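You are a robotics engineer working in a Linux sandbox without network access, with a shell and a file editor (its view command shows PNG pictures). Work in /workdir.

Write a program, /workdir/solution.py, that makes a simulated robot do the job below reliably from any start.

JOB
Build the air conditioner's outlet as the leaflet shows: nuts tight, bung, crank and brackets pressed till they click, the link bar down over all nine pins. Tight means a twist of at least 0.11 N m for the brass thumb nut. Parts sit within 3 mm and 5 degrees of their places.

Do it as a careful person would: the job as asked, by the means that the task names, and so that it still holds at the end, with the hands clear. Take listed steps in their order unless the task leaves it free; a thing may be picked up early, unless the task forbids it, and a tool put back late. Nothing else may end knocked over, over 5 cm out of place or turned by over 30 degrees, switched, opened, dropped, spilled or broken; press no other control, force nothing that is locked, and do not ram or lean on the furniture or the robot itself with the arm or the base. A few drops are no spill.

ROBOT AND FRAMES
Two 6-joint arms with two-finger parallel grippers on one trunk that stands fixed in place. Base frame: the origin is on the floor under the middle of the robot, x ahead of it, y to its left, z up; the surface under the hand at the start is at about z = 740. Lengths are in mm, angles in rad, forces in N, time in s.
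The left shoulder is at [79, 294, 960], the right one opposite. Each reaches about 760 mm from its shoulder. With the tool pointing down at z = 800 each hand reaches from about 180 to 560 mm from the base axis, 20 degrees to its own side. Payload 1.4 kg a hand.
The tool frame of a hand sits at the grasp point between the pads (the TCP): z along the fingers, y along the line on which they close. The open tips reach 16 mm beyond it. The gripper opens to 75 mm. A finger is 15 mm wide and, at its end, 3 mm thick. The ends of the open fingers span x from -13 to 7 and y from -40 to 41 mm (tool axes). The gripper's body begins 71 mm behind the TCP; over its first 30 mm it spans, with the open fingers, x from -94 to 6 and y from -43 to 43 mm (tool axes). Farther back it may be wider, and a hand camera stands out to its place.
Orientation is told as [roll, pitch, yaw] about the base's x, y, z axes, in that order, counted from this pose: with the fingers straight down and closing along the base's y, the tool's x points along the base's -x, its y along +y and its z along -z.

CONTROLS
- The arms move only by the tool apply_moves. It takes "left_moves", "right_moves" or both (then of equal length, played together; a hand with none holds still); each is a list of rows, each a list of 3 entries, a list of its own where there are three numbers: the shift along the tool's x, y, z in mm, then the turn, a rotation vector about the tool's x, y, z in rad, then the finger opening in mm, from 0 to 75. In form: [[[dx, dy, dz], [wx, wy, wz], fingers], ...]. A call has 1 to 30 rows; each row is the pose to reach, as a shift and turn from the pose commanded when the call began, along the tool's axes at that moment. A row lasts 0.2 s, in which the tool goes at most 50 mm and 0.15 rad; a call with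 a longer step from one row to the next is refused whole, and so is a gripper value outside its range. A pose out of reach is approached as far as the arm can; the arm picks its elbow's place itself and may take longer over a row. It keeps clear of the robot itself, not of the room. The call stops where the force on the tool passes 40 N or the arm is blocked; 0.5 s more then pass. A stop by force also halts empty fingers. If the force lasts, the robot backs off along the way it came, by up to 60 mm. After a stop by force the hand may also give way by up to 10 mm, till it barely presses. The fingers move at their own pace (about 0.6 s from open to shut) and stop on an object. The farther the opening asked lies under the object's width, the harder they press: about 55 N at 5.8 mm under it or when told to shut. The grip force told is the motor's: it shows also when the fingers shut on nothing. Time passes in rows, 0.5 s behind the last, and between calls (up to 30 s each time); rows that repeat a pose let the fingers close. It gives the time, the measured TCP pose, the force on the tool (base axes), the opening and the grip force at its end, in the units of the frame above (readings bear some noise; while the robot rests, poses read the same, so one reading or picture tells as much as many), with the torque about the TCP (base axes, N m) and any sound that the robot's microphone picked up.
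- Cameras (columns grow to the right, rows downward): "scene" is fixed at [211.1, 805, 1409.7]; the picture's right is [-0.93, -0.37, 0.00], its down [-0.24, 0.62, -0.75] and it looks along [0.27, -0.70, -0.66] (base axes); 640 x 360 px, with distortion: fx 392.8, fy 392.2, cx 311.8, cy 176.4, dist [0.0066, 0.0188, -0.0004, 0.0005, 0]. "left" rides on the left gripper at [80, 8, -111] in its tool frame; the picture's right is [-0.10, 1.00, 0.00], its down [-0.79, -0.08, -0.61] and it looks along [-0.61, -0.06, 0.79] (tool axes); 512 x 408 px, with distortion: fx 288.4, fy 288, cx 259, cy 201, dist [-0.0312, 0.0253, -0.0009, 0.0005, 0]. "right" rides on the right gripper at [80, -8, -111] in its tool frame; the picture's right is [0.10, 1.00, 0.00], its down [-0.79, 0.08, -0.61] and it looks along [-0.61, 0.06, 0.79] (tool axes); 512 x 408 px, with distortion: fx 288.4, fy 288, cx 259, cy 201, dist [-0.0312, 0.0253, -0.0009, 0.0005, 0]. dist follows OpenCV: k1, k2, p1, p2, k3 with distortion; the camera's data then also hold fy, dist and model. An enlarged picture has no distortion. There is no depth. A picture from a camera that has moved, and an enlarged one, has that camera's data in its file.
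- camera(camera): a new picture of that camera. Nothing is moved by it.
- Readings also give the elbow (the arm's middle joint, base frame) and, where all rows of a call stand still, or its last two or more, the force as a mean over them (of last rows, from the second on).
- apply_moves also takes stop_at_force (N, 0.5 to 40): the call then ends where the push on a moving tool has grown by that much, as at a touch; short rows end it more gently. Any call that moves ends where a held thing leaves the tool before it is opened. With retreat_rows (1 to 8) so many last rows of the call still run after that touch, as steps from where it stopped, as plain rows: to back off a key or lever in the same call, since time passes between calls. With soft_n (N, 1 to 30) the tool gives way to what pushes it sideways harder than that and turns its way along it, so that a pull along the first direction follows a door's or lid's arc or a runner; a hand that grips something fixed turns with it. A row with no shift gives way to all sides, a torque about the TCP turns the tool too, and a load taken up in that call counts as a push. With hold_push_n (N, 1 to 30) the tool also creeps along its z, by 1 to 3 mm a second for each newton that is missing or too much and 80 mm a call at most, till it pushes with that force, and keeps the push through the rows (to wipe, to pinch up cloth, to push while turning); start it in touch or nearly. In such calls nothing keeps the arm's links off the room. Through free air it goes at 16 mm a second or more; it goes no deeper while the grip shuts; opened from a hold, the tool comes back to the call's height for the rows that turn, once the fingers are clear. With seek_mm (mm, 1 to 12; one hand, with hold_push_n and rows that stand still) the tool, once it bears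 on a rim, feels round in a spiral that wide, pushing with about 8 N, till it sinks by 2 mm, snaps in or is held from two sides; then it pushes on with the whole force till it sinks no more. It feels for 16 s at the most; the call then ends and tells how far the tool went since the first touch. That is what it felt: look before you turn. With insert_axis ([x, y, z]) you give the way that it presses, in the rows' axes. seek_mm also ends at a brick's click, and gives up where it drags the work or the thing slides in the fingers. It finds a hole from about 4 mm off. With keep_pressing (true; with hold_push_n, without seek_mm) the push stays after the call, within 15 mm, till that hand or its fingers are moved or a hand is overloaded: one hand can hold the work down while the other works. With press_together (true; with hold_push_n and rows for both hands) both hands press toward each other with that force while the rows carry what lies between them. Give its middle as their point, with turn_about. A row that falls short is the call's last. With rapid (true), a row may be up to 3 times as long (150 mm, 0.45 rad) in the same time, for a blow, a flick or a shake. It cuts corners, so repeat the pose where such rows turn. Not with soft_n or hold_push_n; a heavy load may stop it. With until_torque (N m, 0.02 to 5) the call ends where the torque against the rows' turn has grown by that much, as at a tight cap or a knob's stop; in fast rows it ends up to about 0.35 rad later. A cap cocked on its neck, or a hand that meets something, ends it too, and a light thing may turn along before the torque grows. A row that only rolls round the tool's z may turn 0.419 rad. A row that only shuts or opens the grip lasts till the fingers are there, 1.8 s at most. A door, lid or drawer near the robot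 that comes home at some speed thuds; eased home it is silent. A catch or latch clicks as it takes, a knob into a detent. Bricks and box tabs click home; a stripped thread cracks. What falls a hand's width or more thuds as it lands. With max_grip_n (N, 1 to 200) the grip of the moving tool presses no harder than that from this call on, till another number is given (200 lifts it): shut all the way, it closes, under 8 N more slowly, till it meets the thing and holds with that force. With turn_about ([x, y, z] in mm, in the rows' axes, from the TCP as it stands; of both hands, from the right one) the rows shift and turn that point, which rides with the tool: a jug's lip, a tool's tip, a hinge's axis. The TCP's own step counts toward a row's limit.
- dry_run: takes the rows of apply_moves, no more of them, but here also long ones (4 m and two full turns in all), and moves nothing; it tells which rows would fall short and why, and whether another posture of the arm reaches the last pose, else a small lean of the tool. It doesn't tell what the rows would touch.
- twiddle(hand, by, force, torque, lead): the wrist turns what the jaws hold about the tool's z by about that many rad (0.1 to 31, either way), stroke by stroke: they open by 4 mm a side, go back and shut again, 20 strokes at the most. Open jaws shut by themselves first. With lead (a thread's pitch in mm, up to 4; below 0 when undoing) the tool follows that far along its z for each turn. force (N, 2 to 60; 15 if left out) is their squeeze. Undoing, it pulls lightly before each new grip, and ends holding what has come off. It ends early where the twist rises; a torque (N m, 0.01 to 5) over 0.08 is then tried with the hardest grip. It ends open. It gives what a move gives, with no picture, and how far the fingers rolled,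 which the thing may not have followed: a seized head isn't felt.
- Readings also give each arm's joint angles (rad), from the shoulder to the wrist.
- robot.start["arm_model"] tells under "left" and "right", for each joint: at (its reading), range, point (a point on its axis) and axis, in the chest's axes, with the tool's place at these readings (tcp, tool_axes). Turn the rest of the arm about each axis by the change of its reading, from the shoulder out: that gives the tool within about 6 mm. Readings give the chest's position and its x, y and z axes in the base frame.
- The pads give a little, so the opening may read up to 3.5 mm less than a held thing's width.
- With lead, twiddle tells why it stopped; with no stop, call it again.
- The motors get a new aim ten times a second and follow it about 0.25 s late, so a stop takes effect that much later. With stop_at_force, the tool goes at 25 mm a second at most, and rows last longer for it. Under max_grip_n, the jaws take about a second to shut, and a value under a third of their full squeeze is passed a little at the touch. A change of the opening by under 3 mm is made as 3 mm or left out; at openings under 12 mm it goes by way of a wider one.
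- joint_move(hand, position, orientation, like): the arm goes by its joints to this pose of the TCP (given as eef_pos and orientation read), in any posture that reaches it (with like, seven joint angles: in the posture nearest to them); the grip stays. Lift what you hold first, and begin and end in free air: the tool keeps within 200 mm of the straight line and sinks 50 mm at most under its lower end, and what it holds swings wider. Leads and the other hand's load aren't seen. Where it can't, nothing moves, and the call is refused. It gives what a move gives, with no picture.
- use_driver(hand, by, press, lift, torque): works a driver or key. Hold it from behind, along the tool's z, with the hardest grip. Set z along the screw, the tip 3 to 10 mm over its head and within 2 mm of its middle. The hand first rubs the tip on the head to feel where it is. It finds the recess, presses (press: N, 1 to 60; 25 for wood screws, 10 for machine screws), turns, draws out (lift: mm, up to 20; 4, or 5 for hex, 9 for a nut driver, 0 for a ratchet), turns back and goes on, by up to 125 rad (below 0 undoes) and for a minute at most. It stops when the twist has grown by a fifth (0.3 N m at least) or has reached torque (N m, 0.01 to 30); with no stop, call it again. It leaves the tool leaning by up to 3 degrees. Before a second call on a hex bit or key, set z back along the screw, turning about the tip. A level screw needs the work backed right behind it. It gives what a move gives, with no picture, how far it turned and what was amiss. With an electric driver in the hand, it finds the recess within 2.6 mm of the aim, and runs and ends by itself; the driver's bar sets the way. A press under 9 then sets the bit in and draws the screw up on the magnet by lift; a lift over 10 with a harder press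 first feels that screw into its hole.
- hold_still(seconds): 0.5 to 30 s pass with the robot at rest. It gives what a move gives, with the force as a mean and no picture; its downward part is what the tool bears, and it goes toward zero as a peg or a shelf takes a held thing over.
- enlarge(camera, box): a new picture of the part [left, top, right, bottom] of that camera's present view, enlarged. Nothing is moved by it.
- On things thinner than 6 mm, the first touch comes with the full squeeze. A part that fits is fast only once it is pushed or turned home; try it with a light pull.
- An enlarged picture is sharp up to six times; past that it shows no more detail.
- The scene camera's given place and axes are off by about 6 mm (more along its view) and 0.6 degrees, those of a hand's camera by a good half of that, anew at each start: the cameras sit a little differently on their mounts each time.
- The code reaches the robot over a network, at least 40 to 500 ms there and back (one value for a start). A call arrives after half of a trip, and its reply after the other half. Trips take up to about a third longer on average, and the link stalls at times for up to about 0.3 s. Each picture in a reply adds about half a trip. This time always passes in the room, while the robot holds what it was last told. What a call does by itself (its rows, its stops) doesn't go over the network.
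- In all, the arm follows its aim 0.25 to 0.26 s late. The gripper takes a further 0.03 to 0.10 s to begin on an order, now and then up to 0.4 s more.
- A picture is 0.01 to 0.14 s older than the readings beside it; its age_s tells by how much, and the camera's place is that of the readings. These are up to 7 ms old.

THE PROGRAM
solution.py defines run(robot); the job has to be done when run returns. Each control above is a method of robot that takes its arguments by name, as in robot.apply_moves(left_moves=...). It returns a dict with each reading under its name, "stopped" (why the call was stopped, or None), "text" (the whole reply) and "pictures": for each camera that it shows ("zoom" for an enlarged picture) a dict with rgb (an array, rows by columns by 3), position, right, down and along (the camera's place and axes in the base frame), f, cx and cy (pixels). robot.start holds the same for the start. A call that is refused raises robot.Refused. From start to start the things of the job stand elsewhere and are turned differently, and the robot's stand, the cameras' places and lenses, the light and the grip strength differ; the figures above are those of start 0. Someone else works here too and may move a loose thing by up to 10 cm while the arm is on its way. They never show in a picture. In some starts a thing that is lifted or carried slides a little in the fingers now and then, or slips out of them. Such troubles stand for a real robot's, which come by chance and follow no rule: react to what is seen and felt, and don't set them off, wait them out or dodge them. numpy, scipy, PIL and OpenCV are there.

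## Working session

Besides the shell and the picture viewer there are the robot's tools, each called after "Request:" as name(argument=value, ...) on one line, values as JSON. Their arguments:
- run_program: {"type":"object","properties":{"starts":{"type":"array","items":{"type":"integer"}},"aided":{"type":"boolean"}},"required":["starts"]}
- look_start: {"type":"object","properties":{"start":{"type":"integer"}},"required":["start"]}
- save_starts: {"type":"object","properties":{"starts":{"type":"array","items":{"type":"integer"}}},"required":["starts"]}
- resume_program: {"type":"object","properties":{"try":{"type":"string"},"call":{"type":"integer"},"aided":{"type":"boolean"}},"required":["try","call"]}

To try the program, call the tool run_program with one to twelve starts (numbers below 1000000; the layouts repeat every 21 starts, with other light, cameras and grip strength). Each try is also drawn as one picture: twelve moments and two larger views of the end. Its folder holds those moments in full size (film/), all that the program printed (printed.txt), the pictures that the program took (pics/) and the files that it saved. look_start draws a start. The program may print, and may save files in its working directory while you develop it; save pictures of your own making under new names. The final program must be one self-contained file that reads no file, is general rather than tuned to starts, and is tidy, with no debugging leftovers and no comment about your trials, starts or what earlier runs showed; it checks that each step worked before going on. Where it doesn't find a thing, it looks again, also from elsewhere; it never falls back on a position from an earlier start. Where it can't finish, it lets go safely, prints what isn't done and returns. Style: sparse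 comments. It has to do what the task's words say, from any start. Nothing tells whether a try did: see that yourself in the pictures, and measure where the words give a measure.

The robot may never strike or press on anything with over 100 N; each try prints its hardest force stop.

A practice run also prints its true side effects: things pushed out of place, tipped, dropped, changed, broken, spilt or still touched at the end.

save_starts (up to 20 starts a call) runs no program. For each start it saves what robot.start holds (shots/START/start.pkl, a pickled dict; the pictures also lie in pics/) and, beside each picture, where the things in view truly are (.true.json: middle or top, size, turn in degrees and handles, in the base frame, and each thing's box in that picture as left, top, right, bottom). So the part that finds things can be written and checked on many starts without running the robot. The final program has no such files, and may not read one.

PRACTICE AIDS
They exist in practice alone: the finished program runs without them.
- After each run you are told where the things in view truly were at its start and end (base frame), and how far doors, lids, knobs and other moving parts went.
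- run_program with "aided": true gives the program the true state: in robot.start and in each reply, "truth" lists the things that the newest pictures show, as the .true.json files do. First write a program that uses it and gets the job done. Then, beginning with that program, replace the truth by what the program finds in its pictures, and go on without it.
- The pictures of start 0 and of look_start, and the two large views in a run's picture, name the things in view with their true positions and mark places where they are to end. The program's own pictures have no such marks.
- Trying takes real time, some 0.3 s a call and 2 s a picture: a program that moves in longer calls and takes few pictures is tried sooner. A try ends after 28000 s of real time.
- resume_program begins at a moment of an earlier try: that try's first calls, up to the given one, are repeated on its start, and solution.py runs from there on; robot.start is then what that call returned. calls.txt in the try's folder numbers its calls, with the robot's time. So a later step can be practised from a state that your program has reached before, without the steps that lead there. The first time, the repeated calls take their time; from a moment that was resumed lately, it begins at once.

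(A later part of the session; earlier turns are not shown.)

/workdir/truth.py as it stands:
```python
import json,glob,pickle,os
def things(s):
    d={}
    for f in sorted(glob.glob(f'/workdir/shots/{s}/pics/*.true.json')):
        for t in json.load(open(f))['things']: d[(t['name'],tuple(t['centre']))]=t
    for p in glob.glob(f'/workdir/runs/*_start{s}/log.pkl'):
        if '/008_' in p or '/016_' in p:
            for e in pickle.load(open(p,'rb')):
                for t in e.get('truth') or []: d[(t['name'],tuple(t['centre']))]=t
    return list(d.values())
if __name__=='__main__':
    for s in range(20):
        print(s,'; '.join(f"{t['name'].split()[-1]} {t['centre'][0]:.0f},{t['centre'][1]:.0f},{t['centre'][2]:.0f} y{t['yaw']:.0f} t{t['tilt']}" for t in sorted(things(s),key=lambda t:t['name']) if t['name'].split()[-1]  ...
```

```bash
cd /workdir && cat src/scene.py
```

```text
# ---------------------------------------------------------------- finding things

GRID_X, GRID_Y, CELL = np.arange(60, 1000, 4.0), np.arange(-720, 800, 4.0), 4.0
Blob = collections.namedtuple('Blob', 'p mm patch middle known')


def colours(view, white):
    hue, sat, val = cv2.split(cv2.cvtColor((view.img / white).astype(np.float32), cv2.COLOR_RGB2HSV))
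    hue = (hue + 30) % 360 - 30
    out = np.zeros(hue.shape, np.uint8)
    out[(sat < 0.1) | (sat < 0.25) & (hue > 15) & (hue < 105)] = PALE
    out[(hue >= 105) & (hue < 180) & (sat >= 0.1) & (sat < 0.4)] = MAT
    out[(val < 0.3) & (out != MAT) | (val < 0.23)] = DARK
    out[(hue > 17) & (hue < 40) & (sat > 0.3) & (val > 0.2)] = WOOD
    for colour, lo, hi, least in ((BRASS, 34, 60, 0.6), (ORANGE, 15, 34, 0.65), (RED, -15, 15, 0.5), (BLUE, 200, 230, 0.45)):
        out[(hue >= lo) & (hue < hi) & (sat > least) & (val > 0.08)] = colour
    return out


def plan_view(views, masks, z):
    """For each cell of the plane at height z, the share of the pictures whose mask covers it."""
    pts = np.stack(np.meshgrid(GRID_X, GRID_Y, [z], indexing='ij'), -1)[:, :, 0]
    share, weight = np.zeros((2,) + pts.shape[:2], np.float32)
    for view, mask in zip(views, masks):
        local = apply(inv(view.T), pts)
        uv = view.pixels(local)
        w = view.free(uv) * (local[..., 2] > 30) * (100 / np.linalg.norm(local, axis=2)) ** 3
        share += w * sample(mask.astype(np.float32), uv)
        weight += w
    return share / (weight + 1e-5)


def oblongs(share, length, width, most):
    """Places and headings at which an oblong of that size stands out."""
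    n = int(math.hypot(length, width) / 2 / CELL) + 7
    x, y = np.meshgrid(*[np.arange(-n, n + 1) * CELL] * 2, indexing='ij')
    yaws = np.arange(0, math.pi, min(5 * DEG, width / length))
    worth = []
    for a in yaws:
        out = np.maximum(np.abs(x * math.cos(a) + y * math.sin(a)) - length / 2,
                         np.abs(y * math.cos(a) - x * math.sin(a)) - width / 2)
        inside, ring = out < 0, (out > 4) & (out < 22)
        worth.append(cv2.filter2D(share, -1, inside / inside.sum() - ring / ring.sum(), borderType=cv2.BORDER_CONSTANT))
    which, worth = np.argmax(worth, 0), np.max(worth, 0)
    peaks = np.argwhere((worth == cv2.dilate(worth, disc(12))) & (worth > 0.25))
    peaks = sorted(map(tuple, peaks), key=lambda p: -worth[p])[:most]
    return [shift(GRID_X[i], GRID_Y[j]) @ rot_z(yaws[which[i, j]]) for i, j in peaks]


def level_pivot(kind, T):
    return pose(kind.middle, T[:3, :3].T)


class Scene:
    """What lies where, as far as the pictures have shown it."""

    def __init__(self, belief):
        self.belief, self.things, self.white, self.base = belief, [], {}, None
        self.bare, self.strange = np.zeros((2, len(GRID_X), len(GRID_Y)), bool)
        self.outline = oblong(GRID_X[0], GRID_X[-1], GRID_Y[0], GRID_Y[-1])
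        self.mistaken = []

    def all(self, kind):
        return [t for t in self.things if t.kind is kind]

    def loose(self, kind):
        return [t for t in self.all(kind) if t.seat is None and not t.held]

    def standing(self, but=None):
        for thing in self.things:
            if thing.seat is not None and thing is not but:
                thing.T = self.base.T @ thing.seat
        return [t for t in self.things if not t.held and t is not but]

    def paint(self, view):
        if view.colours is None:
            white = self.white.get(view.hand)
            view.colours = colours(view, np.percentile(view.img[~view.blocked], 93, axis=0) if white is None else white)
        return view.colours

    def screens(self, view, thing, T):
        """The other things that may hide some of this one."""
        found = []
        tool = view.T @ inv(self.belief.mount(view.hand))
        ray = apply(T, thing.kind.middle) - view.T[:3, 3]
        for other in self.standing(thing) + [t for t in [view.load] if t and t.held and t is not thing]:
            To = tool @ other.T if other.held else other.T
            d = apply(To, other.kind.middle) - view.T[:3, 3]
            beside = np.linalg.norm(d - ray * np.clip(d @ ray / (ray @ ray), 0, 1))
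            if beside < other.kind.radius + thing.kind.radius and other.kind is not LEAFLET:
                found.append((other.kind.shape, To))
        return found

    def see(self, view, thing, least=0.55):
        """Refines the thing's pose on this picture, if it shows there about as expected."""
        view.T = self.belief.camera(view)
        self.paint(view)
        found = self.belief.match(view, thing, () if thing.held else self.screens(view, thing, thing.T))
        found.good = found.score >= least and found.amount > 8
        if found.good:
            self.belief.accept(view, found)
        return found

    def find_large(self, kind, views, least=0.4):
        thing = (self.all(kind) + [Thing(kind)])[0]
        masks = []
        for view in views:
            view.T = self.belief.camera(view)
            mask = (self.paint(view) == kind.colour) & self.telling(view, kind.colour)
            for other in self.standing(thing):
                if other.kind.colour == kind.colour and (other.kind is not LEAFLET or kind is not BASE):
                    mask &= ~silhouette(other.kind.shape.solids, view, other.T, 3)
            masks.append(mask)
        aloft = kind in (BAR, LOUVRE)
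        rest = TABLE + 15 * aloft
        length, width = (420, 130) if kind is LEAFLET else (kind.high - kind.low)[:2]
        share = plan_view(views, masks, rest + (0 if kind is LEAFLET else min(kind.high[2], 15) / 2))
        if kind is LEAFLET:
            share = cv2.morphologyEx(share, cv2.MORPH_CLOSE, disc(4))
        places = oblongs(share, length, width, 3)
        laid = [t.T for t in self.all(BAR) + self.all(LOUVRE)]
        if kind is RACK and laid:
            between = shift(*np.mean(laid, 0)[:2, 3]) @ rot_z(heading(laid[0]))
            places = [T for T in places if gap(T, between)[0] < 110] + [between]
        spread = (25, 25, 2, 2, 2, 4) if kind is LEAFLET else (14, 4, 5, 1.5, 1, 2) if aloft else (20, 20, 1.5, 0.5, 0.5, 4)
        best = None
        for place in places:
            for flip in range(360 // kind.turn % 2 + 1):
                T = raised(place, rest) @ rot_z(flip * math.pi) @ shift(y=-width / 2 * (kind is LEAFLET))
                trial, candidate = copy.deepcopy(self.belief, {id(k): k for k in KINDS}), Thing(kind)
                trial.put(candidate, T, spread, T)
                shown = sorted(views, key=lambda v: -silhouette(kind.shape.solids, v, T)[~v.blocked].sum())[:2]
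                agree = amount = 0.0
                for view in shown:
                    found = trial.match(view, candidate, self.screens(view, thing, T))
                    agree, amount = agree + found.score * found.amount, amount + found.amount
                    if found.score > 0.5:
                        trial.accept(view, found)
                if agree / (amount + 10) > least:
                    least, best = agree / (amount + 10), candidate.T
            if least > 0.8:
                break
        if best is None:
            return None
        if aloft or kind is LEAFLET:
            self.belief.put(thing, best, (6, 4, 4, 1.5, 1, 1.5), best)
        else:
            self.belief.put(thing, shift(*best[:2, 3], TABLE) @ rot_z(heading(best)), (10, 10, 0.2, 0.05, 0.05, 2))
        if thing not in self.things:
            self.things.append(thing)
        thing.worth = least
        return thing

    def beneath(self, p):
        """The things that parts can rest on, each with how far p lies within its outline."""
        boards = [t for t in self.things if t.kind in BOARDS]
        return [(t, (t.kind.high - np.abs(apply(inv(t.T), p)))[:2].min()) for t in boards]

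    def floors(self, p):
        """The heights that a part near p may rest at, each with the height of the surface around it."""
        found, covered = [], False
        for thing, inside in self.beneath(p):
            x, y, _ = apply(inv(thing.T), p)
            top = TABLE + BOARDS[thing.kind]
            covered |= inside > 15
            if inside > -15:
                found.append((top, top))
                found += [(TABLE + z, top) for hx, hy, r, z in HOLLOWS.get(thing.kind, ())
                          if math.hypot(x - hx, y - hy) < r + 14]
        return found + [(TABLE, TABLE)] * (not covered)

    def inside(self, p):
        return cv2.pointPolygonTest(np.float32(self.outline), (float(p[0]), float(p[1])), True)

    def table(self):
        cells = np.zeros(self.bare.shape, np.uint8)
        cv2.fillConvexPoly(cells, np.int32((self.outline - (GRID_X[0], GRID_Y[0])) / CELL)[:, ::-1], 1)
        return cv2.erode(cells, disc(1)) > 0

    def telling(self, view, colour):
        """The pixels at which a part of that colour would stand out."""
        mask = ~view.blocked
        if colour in (PALE, DARK):
            p = view.on_plane(np.stack(np.meshgrid(np.arange(view.w), np.arange(view.h)), -1), TABLE)
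            if colour == PALE:
                mask &= sample(np.pad(self.table(), 1).astype(np.uint8), (p[..., 1::-1] - (GRID_Y[0], GRID_X[0])) / CELL + 1) > 0
            mask &= ~silhouette(BEAM, view, np.eye(4), view.f[0] / 30)
        return mask

    def blobs(self, view, colour, but=None):
        """Patches of that colour, of a part's size, that no known thing accounts for."""
        paint, known = self.paint(view), self.telling(view, colour)
        for other in self.standing(but):
            if other.kind.colour == colour:
                known &= ~silhouette(other.kind.shape.solids, view, other.T, view.f[0] / (25 if other.kind is LEAFLET else 110))
        mask = ((paint == colour) & known).astype(np.uint8)
        if colour == PALE:
            mask = cv2.morphologyEx(mask, cv2.MORPH_OPEN, disc(1 + view.f[0] / 700))
        mask = cv2.morphologyEx(mask, cv2.MORPH_CLOSE, disc(view.f[0] / 280))
        n, index, stats, middles = cv2.connectedComponentsWithStats(mask)
        found = []
        for i in np.flatnonzero(stats[1:, 4] > 20) + 1:
            p = view.on_plane(middles[i], TABLE + (35 if colour == DARK else 10))
            mm = apply(inv(view.T), p)[2] / view.f[0]
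            near = mm * view.f[0] < 650 and self.inside(p) > -20 and shoulder_distance(nearest_hand(p), p) < 780
            if near and 70 < stats[i, 4] * mm * mm < 3500 and stats[i, 2:4].max() * mm < 100:
                away = cv2.distanceTransform((index != i).astype(np.uint8), cv2.DIST_L2, 3)
                ground = [MAT] + [t.kind.colour for t, inside in self.beneath(p) if inside > -40 and t.kind.colour != colour]
                around = (away > 3) & (away < 4 + 8 / mm) & known
                if around.any() and np.isin(paint[around], ground).mean() > 0.3:
                    found.append(Blob(p, mm, index == i, middles[i], known))
        return found

    def identify(self, view, kind, blob, thing=None):
        """The pose of such a part that best explains the patch."""
        cut, uv = view.window(blob.middle, 1.5 * kind.radius / blob.mm, 56)
        target = sample(blob.patch.astype(np.float32), uv) > 0.5
        known = view.free(uv, 0) & (sample(blob.known.astype(np.float32), uv) > 0.5)

        def centre(mask):
            return np.argwhere(mask).mean(0)[::-1] if mask.any() else vec(28, 28)

        def overlap(T, surface):
            mask = silhouette(kind.shape.solids, cut, T, floor=surface) & known
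            return (mask & target).sum() / max((mask | target).sum(), 1), centre(mask)

        def guess(rest, yaw, floor, surface):
            z = floor + apply(rest, kind.middle)[2]
            T = shift(*view.on_plane(blob.middle, z)[:2], floor) @ rot_z(yaw * DEG) @ rest
            T = pose(cut.on_plane(aim, z) - cut.on_plane(overlap(T, surface)[1], z)) @ T
            bonus = 0.1 * min(blob.mm + 0.2, 1) * (rest[2, 2] > 0.99 and kind not in (CRANK, BRACKET))
            return overlap(T, surface)[0] + bonus, bonus, T, (rest, yaw, floor, surface)

        aim = centre(target)
        guesses = [guess(rest, yaw, *floor) for rest in kind.rests
                   for floor in self.floors(view.on_plane(blob.middle, TABLE + 8 + apply(rest, kind.middle)[2]))
                   for yaw in range(0, (kind.turn or 1) if abs(rest[2, 2]) > 0.99 else 360, 20)]
        guesses.sort(key=lambda g: -g[0])
        best, tried = None, []
        screens = self.screens(view, thing or Thing(kind), guesses[0][2])
        for share, bonus, T, (rest, yaw, floor, surface) in guesses:
            if share < max(0.4, guesses[0][0] - 0.2) or len(tried) == 8:
                break
            if any(np.abs(T[:3, 1:] - other[:3, 1:]).max(0) @ (1, 1, 0.15) < 0.55 for other in tried):
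                continue
            tried.append(T)
            spins = kind.turn or abs(T[2, 2]) < 0.9
            T = max((guess(rest, yaw + d * bool(spins), floor, surface) for d in (0, -7, 7)), key=lambda g: g[0])[2]
            reaches = [r for r in (14, 9, 6, 4) if r < 3.5 / blob.mm] + [3, 2, 2]
            found = fit(kind.shape, [view], T, (3, 3, 1.5, 1.5, 1.5, 10 if spins else 0.1), level_pivot(kind, T), reaches,
                        dark=kind.dark, screens=screens)
            found.worth = overlap(found.T, surface)[0] + 0.6 * found.score + bonus
            found.rest, found.floor = rest, floor
            if best is None or found.worth > best.worth:
                best = found
        return best

    def find_small(self, views, kinds=SMALL):
        """Adds the parts that are still missing."""
        for view in views:
            view.T = self.belief.camera(view)
        for colour in sorted({k.colour for k in kinds if len(self.all(k)) < k.count}):
            patches = [(view, blob) for view in views for blob in self.blobs(view, colour)]
            finds = []
            for view, blob in sorted(patches, key=lambda vb: vb[1].mm):
                if any(f.worth > 1.3 and (silhouette(k.shape.solids, view, f.T) & blob.patch).sum() > 0.3 * blob.patch.sum()
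                       for k, f in finds):
                    continue
                for kind in (k for k in kinds if k.colour == colour and len(self.all(k)) < k.count):
                    found = self.identify(view, kind, blob)
                    if found and found.score > 0.5 and self.inside(found.T[:3, 3]) > -8:
                        found.worth -= 0.002 * max(gap(found.T, self.base.T)[0] - 520, 0)
                        finds += [(kind, found)] * bool(found.worth > 0.9)
            for kind, found in sorted(finds, key=lambda kf: -kf[1].worth):
                thing = Thing(kind, found.T)
                taken = [t.middle() for t in self.standing() if t.kind in SMALL and t.kind.colour == colour]
                taken += [p for k, p in self.mistaken if k is kind and found.worth < 1.25]
                if len(self.all(kind)) < kind.count and all(np.linalg.norm((thing.middle() - p)[:2]) > 0.8 * kind.radius + 8
                                                            for p in taken):
                    thing.worth = found.worth
                    self.things.append(thing)

    def study(self, views):
        """Makes what it can of a set of pictures."""
        for view in views:
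            if self.base is None:
                self.base = self.find_large(BASE, [view], 0.75)
                if self.base:
                    self.see(view, self.base)
        if self.base is None:
            return
        plates = {v: silhouette(BASE.shape.solids[:1], v, self.base.T) for v in views}
        for view in sorted(views, key=lambda v: -plates[v].sum()):
            view.T = self.belief.camera(view)
            plate = silhouette(BASE.shape.solids[:1], view, self.base.T) & ~view.blocked
            if plate.sum() > 2500 and self.see(view, self.base, 0.8).good and view.hand not in self.white:
                plate = silhouette(BASE.shape.solids[:1], view, self.base.T) & ~view.blocked
                self.white[view.hand] = np.percentile(view.img[plate], 70, axis=0)
            view.colours = None
        self.bare |= plan_view(views, [self.paint(v) == MAT for v in views], TABLE) > 0.6
        cells = np.argwhere(cv2.morphologyEx(self.bare.astype(np.uint8), cv2.MORPH_OPEN, disc(3)))
        if len(cells):
            self.outline = cv2.boxPoints(cv2.minAreaRect(np.float32(cells * CELL + (GRID_X[0], GRID_Y[0]))))
        for kind in (LOUVRE, BAR, VANE_BLOCK, PARTS_BLOCK, RACK, LEAFLET):
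            if not self.all(kind) and self.find_large(kind, views):
                for view in views:
                    self.see(view, self.all(kind)[0], 0.7)
        covered = plan_view(views, [~np.isin(self.paint(v), (MAT, DARK, 0)) for v in views], TABLE + 8) > 0.8
        self.find_small(views)
        covered = covered.astype(np.uint8)
        for thing in self.standing():
            cells = (apply(thing.T, thing.kind.shape.corners)[:, :2] - (GRID_X[0], GRID_Y[0])) / CELL
            hull = cv2.convexHull(np.int32(cells[:, ::-1]))
            cv2.fillConvexPoly(covered, hull, 0)
            cv2.polylines(covered, [hull], True, 0, 12)
        self.strange |= (cv2.morphologyEx(covered, cv2.MORPH_OPEN, disc(4)) > 0) & self.table()
```

```bash
cd /workdir && cat src/xs.py src/x9.py src/x10.py; cat t_plan.py t_why.py dev.py
```

```text
import pickle
np.set_printoptions(precision=2,suppress=True,linewidth=170)
OUT=open('out.txt','w')
def say(*a): print(*a,file=OUT,flush=True)
def tool(p,yaw=0,pitch=0,roll=0): return pose(p)@rot_z(yaw*DEG)@rot_y(-pitch*DEG)@rot_x(roll*DEG)@DOWN
NPIC=[0]
def snap(view,items,name):
    im=(255*(view.raw[:,:,::-1]/255.)**.75).astype(np.uint8); NPIC[0]+=1
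    for i,(s,T) in enumerate(items):
        _,uv,n,_,c=edge_points(s,view,T)
        for p in uv[::2]: cv2.circle(im,tuple(np.round(p*8).astype(int)),5,[(0,0,255),(0,255,0),(255,0,255),(0,255,255)][i%4],-1,cv2.LINE_AA,3)
    cv2.putText(im,f'{NPIC[0]} {name}',(4,400),0,.5,(0,255,255),1); cv2.imwrite(f'v{NPIC[0]:03d}.jpg',im)
FLAT=(4,4,.3,.3,.3,4)
class Lab:
    def __init__(s,robot,base):
        s.r=robot; s.B=Belief(robot.start); s.A={h:Arm(robot,h,s.B) for h in SIDE}; s.base=Thing(BASE); s.seated=[]
        s.B.put(s.base,pose((base[0],base[1],740))@rot_z(base[2]*DEG),(2,2,.2,.05,.05,1))
        for h in sorted(SIDE,key=lambda h:abs(s.A[h].read[1,3])): s.park(s.A[h])
    def park(s,a): s.go(a,tool([250,420*SIDE[a.hand],980],30*SIDE[a.hand]))
    def go(s,a,T,stir=0,op=None):
        q=joints(a.hand,a.aim(T)); assert q is not None and slack(a.hand,a.aim(T))>0,('unreachable',T[:3,3],q); a.swing([q],stir,op)
    def calib(s,a):
        g=SIDE[a.hand]; s.go(a,tool([400,150*g,980],-10*g,10),2,75); v=a.look(); s.see(v,s.base)
        s.go(a,tool([420,100*g,900],-10*g,10),4); v=a.look(); V=[v]+[a.look(apply(a.pose(),[(0,38*k,4)]),4) for k in(-1,1)]
        say('fingers',s.B.match_fingers(a.hand,V),s.B.x[s.B.part(a.hand,s.B.MOUNT)]/MM_DEG); s.see(a.look(),s.base)
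    def screens(s,v,but=None):
        a=s.A[v.hand]; L=[(k.shape,s.base.T@T) for k,T in s.seated]
        if a.held: L.append((a.held.kind.shape,a.pose()@a.grasp))
        if but is not s.base: L.append((BASE.shape,s.base.T))
        return L
    def see(s,v,t,name=None,quiet=False):
        f=s.B.match(v,t,s.screens(v,t)); ok=f.score>.4 and f.amount>5
        if not ok or not(quiet or t is s.base): say('  see',t.kind.name,'%.2f/%d'%(f.score,f.amount),f.update[2]/MM_DEG)
        if ok: s.B.accept(v,f)
        if name: snap(v,[(t.kind.shape,t.T)],name)
        return ok
    def thing(s,kind,T): t=Thing(kind); s.B.put(t,T,FLAT if kind not in(BUNG,NUT) else FLAT[:5]+(.1,)); return t
    def box(s,t,T=None,m=10):
        c=apply(t.T if T is None else T,t.kind.shape.corners[::3]); return np.vstack([c+m*e for e in np.vstack([np.eye(3),-np.eye(3)])])
    def pick(s,a,t,G,width,centre,**how):
        "G: tool in the part's frame"
        s.go(a,raised(t.T@G@shift(z=-25),60),3,min(75,width+22)); s.see(a.look(s.box(t,m=20),3),t,'pre')
        a.line(t.T@G@shift(z=-28),10,6); s.see(a.look(s.box(t)),t)
        a.line(t.T@G,4,10); s.see(a.look(s.box(t)),t,'at'); say('grasp err',log(inv(t.T@G)@a.pose())/MM_DEG)
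        s.B.reframe(t,a.hand,a.q,a.pose(),True); a.fingers(0,4,**how); a.held=t; say('closed',a.width,a.reply[a.hand+'_grip_force'],s.extra(a))
        c=apply(t.T,centre); t.T=shift(y=-c[1])@t.T; s.B.loosen(t,(.3,.2,.3,1,2,1.5),c)
        a.line(raised(a.pose(),20),5); a.line(raised(a.pose(),45),15,2); s.inhand(a,None,None,'lifted')
    def inhand(s,a,v,sig,name=None):
        t=a.held; v=v or a.look(s.box(t,a.pose()@t.T,5))
        if sig: s.B.loosen(t,sig)
        f=s.B.match(v,t); say('  hand',t.kind.name,'%.2f/%d'%(f.score,f.amount),f.update[2]/MM_DEG)
        if f.score>.4: s.B.accept(v,f)
        a.grasp=t.T
        if name: snap(v,[(t.kind.shape,a.pose()@a.grasp),(BASE.shape,s.base.T)],name)
    def drop(s,a,op):
        t=a.held; s.B.reframe(t,a.hand,a.q,a.pose(),False); s.B.loosen(t,(1,1,2,2,2,2)); a.held=None; a.fingers(op,3); return t
    def target(s,a,seat,up,round_=False):
        T=raised(s.base.T@seat,up)
        if round_:
            d=inv(T)@a.pose()@a.grasp; T=T@rot_z(math.atan2(d[1,0]-d[0,1],d[0,0]+d[1,1]))
        return T@inv(a.grasp)
    def off(s,a,seat): return log(inv(s.base.T@seat)@a.pose()@a.grasp)/MM_DEG
    def both(s,a,seat,name,sig=(.1,.1,.1,.2,.3,.2)):
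        v=a.look(np.vstack([s.box(a.held,a.pose()@a.grasp,12),s.box(a.held,s.base.T@seat,12)]),3.5); s.see(v,s.base); s.inhand(a,v,sig,name); say(name,'off',s.off(a,seat),'F',a.force)
    def hover(s,a,seat,up,round_=False):
        s.go(a,raised(s.base.T@seat,up+45)@inv(a.grasp),3); s.B.loosen(s.base,(1,1,0,0,0,.3)); s.see(a.look(),s.base)
        a.line(s.target(a,seat,up+10,round_),8,6); s.see(a.look(),s.base); s.both(a,seat,'high')
        a.line(s.target(a,seat,up,round_),3,12); s.both(a,seat,'hover')
    def extra(s,a):
        t=a.reply['text'].split('\n'); return [l for l in t if not l.startswith(('left_','right_','chest','time','left joints','right joints'))]
    def check(s,a,kind,seat,name='check'):
        t=Thing(kind); s.B.put(t,s.base.T@seat,(2,2,3,2,2,.1 if kind in(BUNG,NUT) else 5)); s.B.loosen(s.base,(2,2,0,0,0,.5)); s.see(a.look(),s.base)
        v=a.look(s.box(t,m=15),4); s.see(v,s.base); s.see(v,t,name); say(name,log(inv(s.base.T@seat)@t.T)/MM_DEG,'base',s.base.T[:2,3],heading(s.base.T)/DEG); return t
def press(L,a,seat,zs,round_=True,**how):
    for z in zs:
        ok=a.line(L.target(a,seat,z,round_),1.5,2,**how); say('p',z,L.off(a,seat),a.force,np.array(a.reply[a.hand+'_ft_torque']),L.extra(a))
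        if not ok or L.extra(a): break
def run(robot):
    L=Lab(robot,(472,30,-88)); a=L.A['right']; L.calib(a)
    m=L.thing(MOTOR,pose((234,-189,740))@rot_z(165*DEG)); seat=shift(158,13,4.0)
    L.pick(a,m,tool((0,0,19),180),28,(0,0,9))
    L.hover(a,seat,19)
    a.line(L.target(a,seat,-1),2,2); L.drop(a,45); a.line(raised(a.pose(),50),10,2)
    L.check(a,MOTOR,seat); L.seated.append((MOTOR,seat))
    n=L.thing(NUT,pose((471,-210,755))); seat=shift(184,13,23.3)@rot_z(88*DEG)
    L.pick(a,n,tool((0,0,19.5),60),20,(0,0,9))
    a.grasp=rot_z(0)@a.grasp
    L.hover(a,seat,18,True)
    press(L,a,seat,(14,11,8,6,4))
    L.drop(a,30)
    out=vec(*(n.T[:2,3]-root('right')[:2])); az=math.atan2(out[1],out[0])/DEG
    for k in range(22):
        c=n.T[:3,3]; A=tool(c+(0,0,19.5),az+60); 
        T=a.pose(); d=wrap(heading(A)-heading(T)); N=int(abs(d)/.14)+1
        a.play([a.aim(tool(c+(0,0,19.5),(heading(A)-d*(1-(i+1)/N))/DEG+180)) for i in range(N)]+a.stir(a.aim(A),5),30)
        L.B.loosen(L.base,(1.5,1.5,0,0,0,.5)); L.B.loosen(n,(1.5,1.5,.7,.2,.2,0)); v=a.look(); L.see(v,L.base)
        v=a.look(L.box(n,m=8),4); L.see(v,n,'nut' if k%3==0 else None,True)
        c=n.T[:3,3]; A=tool(c+(0,0,19.5),az+60); a.line(A,3,4)
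        e=a.pose()[:3,3]-A[:3,3]; a.fingers(0,1,max_grip_n=15); w=a.width,a.reply['right_grip_force']
        tq=[]
        for part in range(2):
            ok=a.play([a.aim(tool(c+(0,0,19.5-.03*(8*part+i)),az+60-7.5*(8*part+i+1))) for i in range(8)],until_torque=.2)
            tq+=[a.reply['right_ft_torque'][2],a.force,L.extra(a)]
            if not ok: break
        say(k,a.reply['time'],'nut',log(inv(L.base.T@seat)@n.T)[:3],'base',L.base.T[:2,3],'%.1f'%(heading(L.base.T)/DEG),'e',e,w,*tq,'%.0f'%(heading(a.pose())/DEG-az-180))
        a.fingers(30,1)
    a.line(raised(a.pose(),50),10,2,max_grip_n=200)
    b=L.thing(BUNG,pose((570,-57,740))); seat=shift(-20,42,6.2)@rot_z(88*DEG)
    L.go(a,tool((480,-100,900),20,20))
    L.pick(a,b,tool((0,0,12.5),28,30)@shift(z=-10),17,(0,0,12.5))
    seat=seat@rot_z(10*DEG)
    L.hover(a,seat,9,True)
    press(L,a,seat,(6,4,2,0,-2,-4,-6,-8,-10,-12,-14,-16,-18,-20))
    a.line(L.target(a,seat,0,True),2,2); L.both(a,seat,'in'); L.drop(a,30); a.line(raised(a.pose(),40),10,2); L.check(a,BUNG,seat)
def jac(h,q,p):
    F,P,A=joint_lines(h,q); return np.vstack([np.cross(A,p-P).T/1000,A.T])
def run(robot):
    L=Lab(robot,(472,30,-88)); a=L.A['right']; L.calib(a); a.fingers(0); D=[]
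    K=vec(200,200,200,30,20,20)
    def rec(name,rows):
        r=a.reply; w=np.r_[a.force,r['right_ft_torque']]; qc=joints('right',a.sent,True); q=joints('right',a.read,True)
        tau=-jac('right',q,a.read[:3,3]).T@w; D.append((name,rows,qc,q,w,tau,a.pose(),r['stopped'],r['time']))
        say(name,rows,'F',a.force,'dq',(qc-q)/DEG,'tau',tau,'tip',apply(a.pose(),(1,0,16)),(r['stopped'] or '')[:20])
        return tau
    for name,tip,ori in (('V',(380,-250,755),(0,0,0)),('P',(620,-250,740),(0,40,0)),('R',(400,-250,755),(0,0,40))):
        T=tool(tip,*ori)@shift(-1,0,-16); L.go(a,raised(T,70)); a.line(raised(T,8),10,6); rec(name,-1); a.line(raised(T,-1),2,2); tau=rec(name,-1)
        for i,F in enumerate([5,8,11,14,17,20,23,26,28,30,30,30,30,30,20,10,10,20,25,25,25,10,5]):
            q0=joints('right',a.read); J=jac('right',q0,apply(a.read,(1,0,16))); qa=joints('right',a.sent)
            q1=qa+.7*(-J[:3].T@vec(0,0,F)-tau)/K; n=1 if i<17 else 2
            a.play([forward('right',qa+(q1-qa)*(k+1)/n) for k in range(n)]); tau=rec(name,n)
        a.line(raised(T,70),10,0)
    pickle.dump(D,open('d.pkl','wb'))
from off import *
def scene(s):
    B=Belief(startof(runof(s))); S=Scene(B); K={k.name:k for k in KINDS}
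    for n,T in pickle.load(open(f'v/scene{s}.pkl','rb')):
        if n in K: t=Thing(K[n],T); S.things.append(t); B.put(t,T,(1,)*6)
        else: setattr(S,n,T)
    for t in S.things:
        if t.kind in SMALL and abs(t.T[2,2])>.98: t.T=shift(*t.T[:3,3])@rot_z(heading(t.T))@(np.eye(4) if t.T[2,2]>0 else rot_x(math.pi))
        if t.kind in SMALL:
            r=min(t.kind.rests,key=lambda r:np.linalg.norm(r[2,:3]-upright(t.kind,t.T)[2,:3])); t.T=upright(t.kind,t.T); d=t.T@inv(r); t.T=pose(d[:3,3])@rot_z(heading(d))@r
            low=apply(t.T,t.kind.shape.corners)[:,2].min(); fl=min((f for f,_ in S.floors(t.middle())),key=lambda f:abs(f-low)); t.T=raised(t.T,fl-low)
        if t.kind in(BAR,LOUVRE): t.T=shift(*t.T[:2,3],758)@rot_z(heading(t.T))
    S.base=S.all(BASE)[0]; return S
def tilt(T): return math.acos(min(1,-T[2,2]))/DEG
def one(s):
    S=scene(s); P=Planner(S); P.grips=GR; out=[]; t0=time.time()
    for kind,seats,entry in STEPS:
        for i,seat in enumerate(seats):
            goal=Site(seat,S.base,entry,0); L=S.loose(kind)
            if not L: out.append(kind.name+' NONE'); continue
            c=[P.leg(t,goal,detours=False) for t in L] if len(L)>1 else [None]
            t=min(zip(L,c),key=lambda tc:(tc[1].cost if tc[1] else 99+gap(tc[0].T,P.world(goal))[0]))[0]; txt=kind.name[:3]+':'
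            for n in range(5):
                leg=P.leg(t,goal,seats[i+1:])
                if leg is None:
                    rel=P.relief(t); txt+='FAIL(%s%s@%s)'%('pick'*int(P.prices(rel,kind,upright(kind,t.T))[0].min()==np.inf),'place'*int(P.prices(rel,kind,P.world(goal))[0].min()==np.inf),t.T[:3,3].round()); break
                A=t.T@leg.G; t.T=P.world(leg.site)@leg.onto; txt+='%s%.0f/%.0f%s '%(leg.hand[0],tilt(A),tilt(t.T@leg.G),'p' if kind is VANE and leg.width>4 or kind is BAR and leg.width>20 else '')
                if leg.site is goal: break
            t.seat=seat; out.append(txt.strip().replace(' ',','))
    return f'{s} {time.time()-t0:.0f}s '+' '.join(out)
t0=time.time(); GR={k:Grips(k) for k in HOLDS}
if __name__=='__main__':
    print(time.time()-t0,len(CLOUD),{k.name:len(g.G) for k,g in GR.items()})
    from multiprocessing import Pool
    cv2.setNumThreads(1)
    for r in Pool(2).imap(one,[int(a) for a in sys.argv[1:]] or range(20)): print(r,flush=True)
from t_plan import *
def why(P,rel,kind,T):
    g=P.grips[kind]
    for hand in SIDE:
        pr=[(i,S) for S in likenesses(kind) for i in g.free(T@S)]
        Ts=np.array([T@S@g.G[i] for i,S in pr]); w=np.array([g.width[i] for i,S in pr]); e=P.reach(hand,Ts); ok=e>.045
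        print(' ',kind.name,hand,'free',len(pr),'reach',ok.sum(),'best ease %.2f'%e.max(),end=' ')
        if ok.any():
            r=np.minimum(rel.room(Ts[ok],w[ok]+6),rel.room(Ts[ok],w[ok])); print('room',(r>0).sum(),end='')
            for k in np.argsort(-r)[:2]:
                A=Ts[ok][k]
                for sp in (0,6):
                    p=apply(A,CLOUD+np.outer(CLOUD_SIDE,(0,(w[ok][k]+sp)/2,0))); d=p[:,2]-rel.maps[(CLOUD_GRADE,)+rel.cells(p)]; j=d.argmin()
                    if d[j]<=r[k]+1e-3: print(' | tilt %.0f w%.0f r %.1f cloud'%(tilt(A),w[ok][k],r[k]),CLOUD[j].round(),'at',p[j].round(),end=''); break
        print()
def near(S,p): return min(S.things,key=lambda t:np.linalg.norm(t.middle()[:2]-p))
def seatall(S,upto):
    for kind,seats,entry in STEPS:
        if kind is upto: return Site(seats[0],S.base,entry,0)
        for seat in seats:
            if S.loose(kind): S.loose(kind)[0].seat=seat
if __name__=='__main__':
  for a in sys.argv[1:]:
    s,*r=a.split(','); S=scene(int(s)); P=Planner(S); P.grips=GR; print(a)
    if len(r)==2: t=near(S,np.array(r,float)); why(P,P.relief(t),t.kind,upright(t.kind,t.T))
    else:
        k=[k for k in KINDS if k.name.startswith(r[0])][0]; g=seatall(S,k); t=S.loose(k)[0]; rel=P.relief(t); why(P,rel,k,t.T); why(P,rel,k,P.world(g))
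import pickle,sys,glob,json,os
from mont import mont
for _f in ['kin','see']+[m for m in ['parts','belief','scene','plan'] if os.path.exists(f'/workdir/src/{m}.py')]: exec(open(f'/workdir/src/{_f}.py').read())
np.set_printoptions(precision=2,suppress=True,linewidth=170)
def campose(P): return pose(P['position'], Rotation.from_matrix(np.array([P['right'],P['down'],P['along']]).T).as_matrix())
def load(run):
    L=pickle.load(open(f'/workdir/runs/{run}/log.pkl','rb'))
    for e in L: e['view']=View(e['pic'],campose(e['pic']))
    return L
def draw(view,items,k=2,outline=False,gain=1.0,crop=None):
    im=view.raw[:,:,::-1]
    if gain!=1: im=(255*(im/255.)**(1/gain)).astype(np.uint8)
    im=cv2.resize(im,None,fx=k,fy=k,interpolation=cv2.INTER_CUBIC)
    for i,(s,T) in enumerate(items):
        _,uv,n,_,c=edge_points(s,view,T,outline)
        for p in uv: cv2.circle(im,tuple(np.round(((p+.5)*k-.5)*8).astype(int)),6,[(0,0,255),(0,255,0),(255,0,255),(0,255,255)][i%4],-1,cv2.LINE_AA,3)
    if crop is not None: im=im[int(crop[1]*k):int(crop[3]*k),int(crop[0]*k):int(crop[2]*k)]
    return im
def grid(view,box=None,k=3,step=10,gain=1.0):
    if box is None: box=(0,0,view.w,view.h)
    im=view.raw[box[1]:box[3],box[0]:box[2],::-1]
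    if gain!=1: im=(255*(im/255.)**(1/gain)).astype(np.uint8)
    im=cv2.resize(im,None,fx=k,fy=k,interpolation=cv2.INTER_CUBIC)
    for x in range(-(-box[0]//step)*step,box[2],step):
        for y in range(-(-box[1]//step)*step,box[3],step):
            p=(int((x-box[0]+.5)*k),int((y-box[1]+.5)*k)); big=x%(5*step)==0 and y%(5*step)==0
            cv2.circle(im,p,2 if big else 1,(0,0,255),-1)
            if big: cv2.putText(im,f'{x},{y}',(p[0]+3,p[1]-3),0,0.4,(0,255,255),1)
    return im
def ortho(view,T,x0,x1,y0,y1,k=4,step=10,gain=1.0):
    xs,ys=np.meshgrid(np.arange(x0,x1,1/k),np.arange(y1,y0,-1/k))
    im=sample(view.raw,view.project(apply(T,np.stack([xs,ys,0*xs],-1))))[:,:,::-1].copy()
    if gain!=1: im=(255*(im/255.)**(1/gain)).astype(np.uint8)
    for x in range(-(-x0//step)*step,x1,step):
        for y in range(-(-y0//step)*step,y1,step):
            p=(int((x-x0)*k),int((y1-y)*k)); big=x%(5*step)==0 and y%(5*step)==0
            cv2.circle(im,p,2 if big else 1,(0,0,255),-1)
            if big: cv2.putText(im,f'{x},{y}',(p[0]+3,p[1]-3),0,0.4,(0,200,255),1)
    return im
def gripmask(L):
    for h in SIDE:
        V=[e for e in L if e['hand']==h and e['pic'].get('dist') is not None]
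        if not V: continue
        a=np.array([e['view'].img.max(2) for e in V]); m=(np.percentile(a,85,axis=0)<85).astype(np.uint8)
        m=cv2.morphologyEx(m,cv2.MORPH_OPEN,np.ones((3,3))); m=cv2.morphologyEx(m,cv2.MORPH_CLOSE,np.ones((9,9)))
        m=cv2.dilate(m,np.ones((9,9))); v0=V[0]['view']
        for e in L:
            if e['hand']!=h: continue
            v=e['view']; uv=np.stack(np.meshgrid(np.arange(v.w),np.arange(v.h)),-1)
            v.blocked=sample(m*255,(uv-v.c)/v.f*v0.f+v0.c)>100
def refine(make,par,groups,free=None,reaches=(6,4,3,2,2),dark=0,outline=False,sig=2.0,verbose=True,psig=None,tone=None):
    """groups: list of [views, T]; refines the shape's numbers and all T together"""
    free=list(par) if free is None else free; p0=dict(par); par=dict(par); m=len(free)
    for reach in reaches:
        S=make(**par); dP=[]
        for n in free:
            E=make(**{**par,n:par[n]+1e-3}).edges
            dP.append((E[S.of,:3]+S.at[:,None]*(E[S.of,3:6]-E[S.of,:3])-S.points)/1e-3)
        dP=np.stack(dP,2); N=m+6*len(groups); rows=[]
        for gi,(views,T) in enumerate(groups):
            for v in views:
                k,uv,n,ln,c=edge_points(S,v,T,outline)
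                if not len(k): continue
                d,g=edge_search(v.img if tone is None else tone(v),uv,n,reach,np.where(S.rim[k],1 if dark<=0 else -1,dark*c))
                C=inv(v.T)@T; X=apply(C,S.points[k]); a=n*v.f/X[:,2:]
                a=np.column_stack([a,-(a*X[:,:2]).sum(1)/X[:,2]])@C[:3,:3]
                rows.append((gi,np.column_stack([np.einsum('ij,ijk->ik',a,dP[k]),a,np.cross(S.points[k],a)]),d,np.minimum(ln/6,1)*g*g/(g*g+9)))
        x=np.zeros(N); ps=vec(10,10,10,.1,.1,.1) if psig is None else np.array(psig)
        for spread in (.6*reach,.4*reach,.3*reach,.3*reach):
            H=np.diag(np.r_[np.full(m,1/sig**2),np.tile(1/ps**2,len(groups))]); b=np.zeros(N); b[:m]=[(p0[n]-par[n])/sig**2 for n in free]; rs=[]
            for gi,J,d,w0 in rows:
                ix=np.r_[:m,m+6*gi:m+6*gi+6]; r=d-J@x[ix]; w=w0/(1+(r/spread)**2)**2/max(spread,.7)**2
                H[np.ix_(ix,ix)]+=J.T@(J*w[:,None]); b[ix]+=J.T@(w*d); rs.append(np.abs(r)[w0>.1*w0.max()])
            x=np.linalg.solve(H,b)
        for i,n in enumerate(free): par[n]+=x[i]
        for gi,g in enumerate(groups): g[1]=g[1]@exp(x[m+6*gi:m+6*gi+6])
    sd=np.sqrt(np.diag(np.linalg.inv(H)))
    if verbose: print('med res %.2f'%np.median(np.concatenate(rs)),' '.join(f'{n}={par[n]:.2f}({sd[i]:.2f})' for i,n in enumerate(free)))
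    return par
```

```bash
cd /workdir; cat off.py t_scene.py; cat src/xl.py
```

```text
from dev import *
from truth import things
import time
def prep(run):
    L=load(run); told={}
    for e in L:
        h=e['hand']; v=e['view']; v.hand=h
        if h not in told: told[h]=inv(read_pose(h,e['read']))@campose(e['pic'])
        v.read=campose(e['pic'])@inv(told[h]); v.q=read_joints(h,e['read']); v.opening=e['read'][h+'_opening']
    return L
def startof(run): return pickle.load(open('/workdir/shots/%s/start.pkl'%run.split('start')[1],'rb'))
def block_view(B,v):
    v.T=B.mount(v.hand); v.blocked=silhouette(gripper_solids(v.opening),v,np.eye(4),3)
def calibrated(run):
    L=prep(run); B=Belief(startof(run))
    for h in SIDE: B.match_fingers(h,[e['view'] for e in L if e['hand']==h and e['name'] in('g75','gz75','gz20')])
    tr=[t for t in L[0]['truth'] if t['name']=='air outlet base'][0]; base=Thing(BASE); B.put(base,pose(tr['centre'][:2]+[740])@rot_z(tr['yaw']*DEG),(1,1,.2,.05,.05,1))
    V=[e['view'] for e in L if e['name'] in('base','survey')]
    for v in V:
        block_view(B,v); B.move_to(v.hand,v.q); f=B.match(v,base)
        if f.amount>10 and f.score>.5: B.accept(v,f)
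    for v in V: v.T=B.camera(v)
    return B,base,V,L
def mosaic(V,z=745,x0=150,x1=850,y0=-560,y1=640,k=1):
    ys,xs=np.meshgrid(np.arange(y1,y0,-1/k),np.arange(x1,x0,-1/k)); P=np.stack([xs,ys,0*xs+z],-1)
    best=np.zeros(xs.shape); im=np.zeros(xs.shape+(3,),np.uint8)
    for v in V:
        uv=v.project(P); r=v.T[:3,3]-P; w=(r[...,2]/np.linalg.norm(r,axis=2))*v.free(uv)*(apply(inv(v.T),P)[...,2]>30)
        m=w>best; im[m]=sample(v.raw,uv)[m]; best=np.maximum(best,w)
    return im[:,:,::-1].copy()
if __name__=='__main__':
    mont([mosaic(calibrated(r)[2]) for r in sys.argv[1:]],1,'v/a.png')
def pic(run,name):
    P=json.load(open(f'/workdir/runs/{run}/pics/{name}.json')); P['rgb']=cv2.imread(f'/workdir/runs/{run}/pics/{name}.png')[:,:,::-1]; return P
def runof(s): return f'008_start{s}' if s<10 else f'016_start{s}'
from off import *
NAME={'air outlet base':BASE,'vane':VANE,'swing motor':MOTOR,'link bar':BAR,'louvre':LOUVRE,'drain bung':BUNG,'brass thumb nut':NUT,'louvre bracket':BRACKET,'crank':CRANK}
def survey(s):
    run=runof(s); L=prep(run); B=Belief(startof(run))
    for h in SIDE: B.match_fingers(h,[e['view'] for e in L if e['hand']==h and e['name'] in('g75','gz75')])
    V=[e['view'] for e in L if e['name'] in('base','survey')]
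    for v in V: block_view(B,v); v.T=B.camera(v)
    S=Scene(B); S.study(V); return S,V
def overlay(S,V):
    im=mosaic(V)
    for t in S.things:
        for r in t.kind.shape.solids:
            p=apply(t.T,np.vstack(r)); cv2.polylines(im,[cv2.convexHull(np.int32(np.column_stack([640-p[:,1],850-p[:,0]])))],True,(0,0,255),1)
    cv2.polylines(im,[np.int32(np.column_stack([640-S.outline[:,1],850-S.outline[:,0]]))],True,(0,255,255),1)
    return im
def one(s):
    t0=time.time(); S,V=survey(s); out=[]
    if S.base is None: return f'{s} no base'
    th=things(s); tb=[t for t in th if t['name']=='air outlet base'][0]; off=np.array(tb['centre'])-S.base.middle(); off[2]=0
    for k in KINDS:
        if len(S.all(k))<k.count: out.append(f'MISSING {k.name} {k.count-len(S.all(k))}')
    for t in th:
        k=NAME.get(t['name'])
        if k and S.all(k):
            m=min(S.all(k),key=lambda x:np.linalg.norm(x.middle()+off-t['centre'])); e=m.middle()+off-t['centre']; tilt=math.acos(min(1,m.T[2,2]))/DEG
            dy=wrap(heading(m.T)/DEG-t['yaw'],k.turn) if k.turn and t['tilt']<10 else 0
            if np.linalg.norm(e)>7 or abs(tilt-t['tilt'])>15 or abs(dy)>12: out.append(f"{k.name}@{t['centre']} e{e.round()} tilt {tilt:.0f} dy {dy:.0f} w{m.worth:.2f}")
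    pickle.dump([(t.kind.name,t.T) for t in S.things]+[('bare',S.bare),('outline',S.outline),('strange',S.strange)],open(f'v/scene{s}.pkl','wb')); cv2.imwrite(f'v/scene{s}.jpg',overlay(S,V))
    return f'{s} {time.time()-t0:.0f}s off {off[:2].round()} '+' '.join('%s%.2f'%(k.name[0]+k.name[-1],min(t.worth for t in S.all(k))) for k in KINDS if S.all(k))+' | '+'; '.join(out)
if __name__=='__main__':
    from multiprocessing import Pool
    cv2.setNumThreads(1)
    for r in Pool(2).imap(one,[int(a) for a in sys.argv[1:]] or range(20)): print(r,flush=True)
import pickle, time
def campose(P): return pose(P['position'], Rotation.from_matrix(np.array([P['right'],P['down'],P['along']]).T).as_matrix())
def tool(p,yaw=0,pitch=0,roll=0): return pose(p)@rot_z(yaw*DEG)@rot_y(-pitch*DEG)@rot_x(roll*DEG)@DOWN
class X:
    def __init__(s,robot):
        s.r=robot; st=robot.start; s.last=st; s.log=[]
        s.cmd={h:read_pose(h,st) for h in SIDE}
        s.op={h:min(75,st[h+'_opening']) for h in s.cmd}
        s.mount={h:inv(read_pose(h,st))@campose(st['pictures'][h]) for h in SIDE} if 'left' in st.get('pictures',{}) else None
    def play(s,h,Ts,op=None,quiet=True,**k):
        if op is None: op=s.op[h]
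        s.op[h]=op
        while Ts:
            a,Ts=Ts[:22],Ts[22:]
            rows=[[list(d[:3]),list(d[3:]),op] for d in (log(inv(s.cmd[h])@T) for T in a)]
            r=s.r.apply_moves(**{h+'_moves':rows},**k); s.last=r
            s.cmd[h]=a[-1]; M=read_pose(h,r)
            if not quiet: print('go',h,np.round(a[-1][:3,3]),len(a),'t',r['time'],r['stopped'],'err',np.round(M[:3,3]-a[-1][:3,3],1),round(gap(M,a[-1])[1]/DEG,1),r[h+'_force'],r[h+'_opening'],r[h+'_grip_force'],r.get('sound',''))
            if r['stopped'] or gap(M,a[-1])[0]>12: s.cmd[h]=M; break
        return r
    def go(s,h,T,op=None,hold=2,**k):
        qa=joints(h,s.cmd[h]); qb=joints(h,T)
        if qa is None: qa=read_joints(h,s.last)
        for n in range(1,200):
            Ts=[forward(h,qa+(qb-qa)*(i/n)) for i in range(n+1)]
            if all(g[0]<40 and g[1]<0.135 for g in (gap(a,b) for a,b in zip(Ts,Ts[1:]))): break
        return s.play(h,Ts[1:]+[T]*hold,op,**k)
    def line(s,h,T,op=None,v=30,hold=1,**k):
        A=s.cmd[h]; d=log(inv(A)@T); n=int(max(np.linalg.norm(d[:3])/v,np.linalg.norm(d[3:])/0.12))+1
        return s.play(h,[A@exp(d*(i+1)/n) for i in range(n)]+[T]*hold,op,**k)
    def pic(s,h,box=None,name='',pt=None,k=3):
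        if pt is not None:
            c=apply(inv(read_pose(h,s.last)@s.mount[h]),pt); u=259+288.4*c[0]/c[2]; v=201+288*c[1]/c[2]
            u=np.clip(u,256/k,512-256/k); v=np.clip(v,204/k,408-204/k); box=[u-256/k,v-204/k,u+256/k,v+204/k]
        if box is None: r=s.r.camera(camera=h); P=r['pictures'][h]
        else: r=s.r.enlarge(camera=h,box=box); P=r['pictures']['zoom']
        s.log.append(dict(name=name,hand=h,pic=P,read={k:v for k,v in s.last.items() if k not in('pictures','text')},truth=r.get('truth')))
        return P
    def viewpose(s,h,pt,dist,yaw=0,pitch=0,roll=0,up=15):
        T=tool((0,0,0),yaw,pitch,roll); c=apply(T@s.mount[h],dist*vec(0,-math.sin(up*DEG),math.cos(up*DEG)))
        return pose(np.array(pt)-c)@T
    def view(s,h,*a,**k):
        T=s.viewpose(h,*a,**k)
        if slack(h,T)<0.02: print('unreachable',a,joints(h,T)); return False
        s.go(h,T); return True
    def save(s): pickle.dump(s.log,open('log.pkl','wb'))
```

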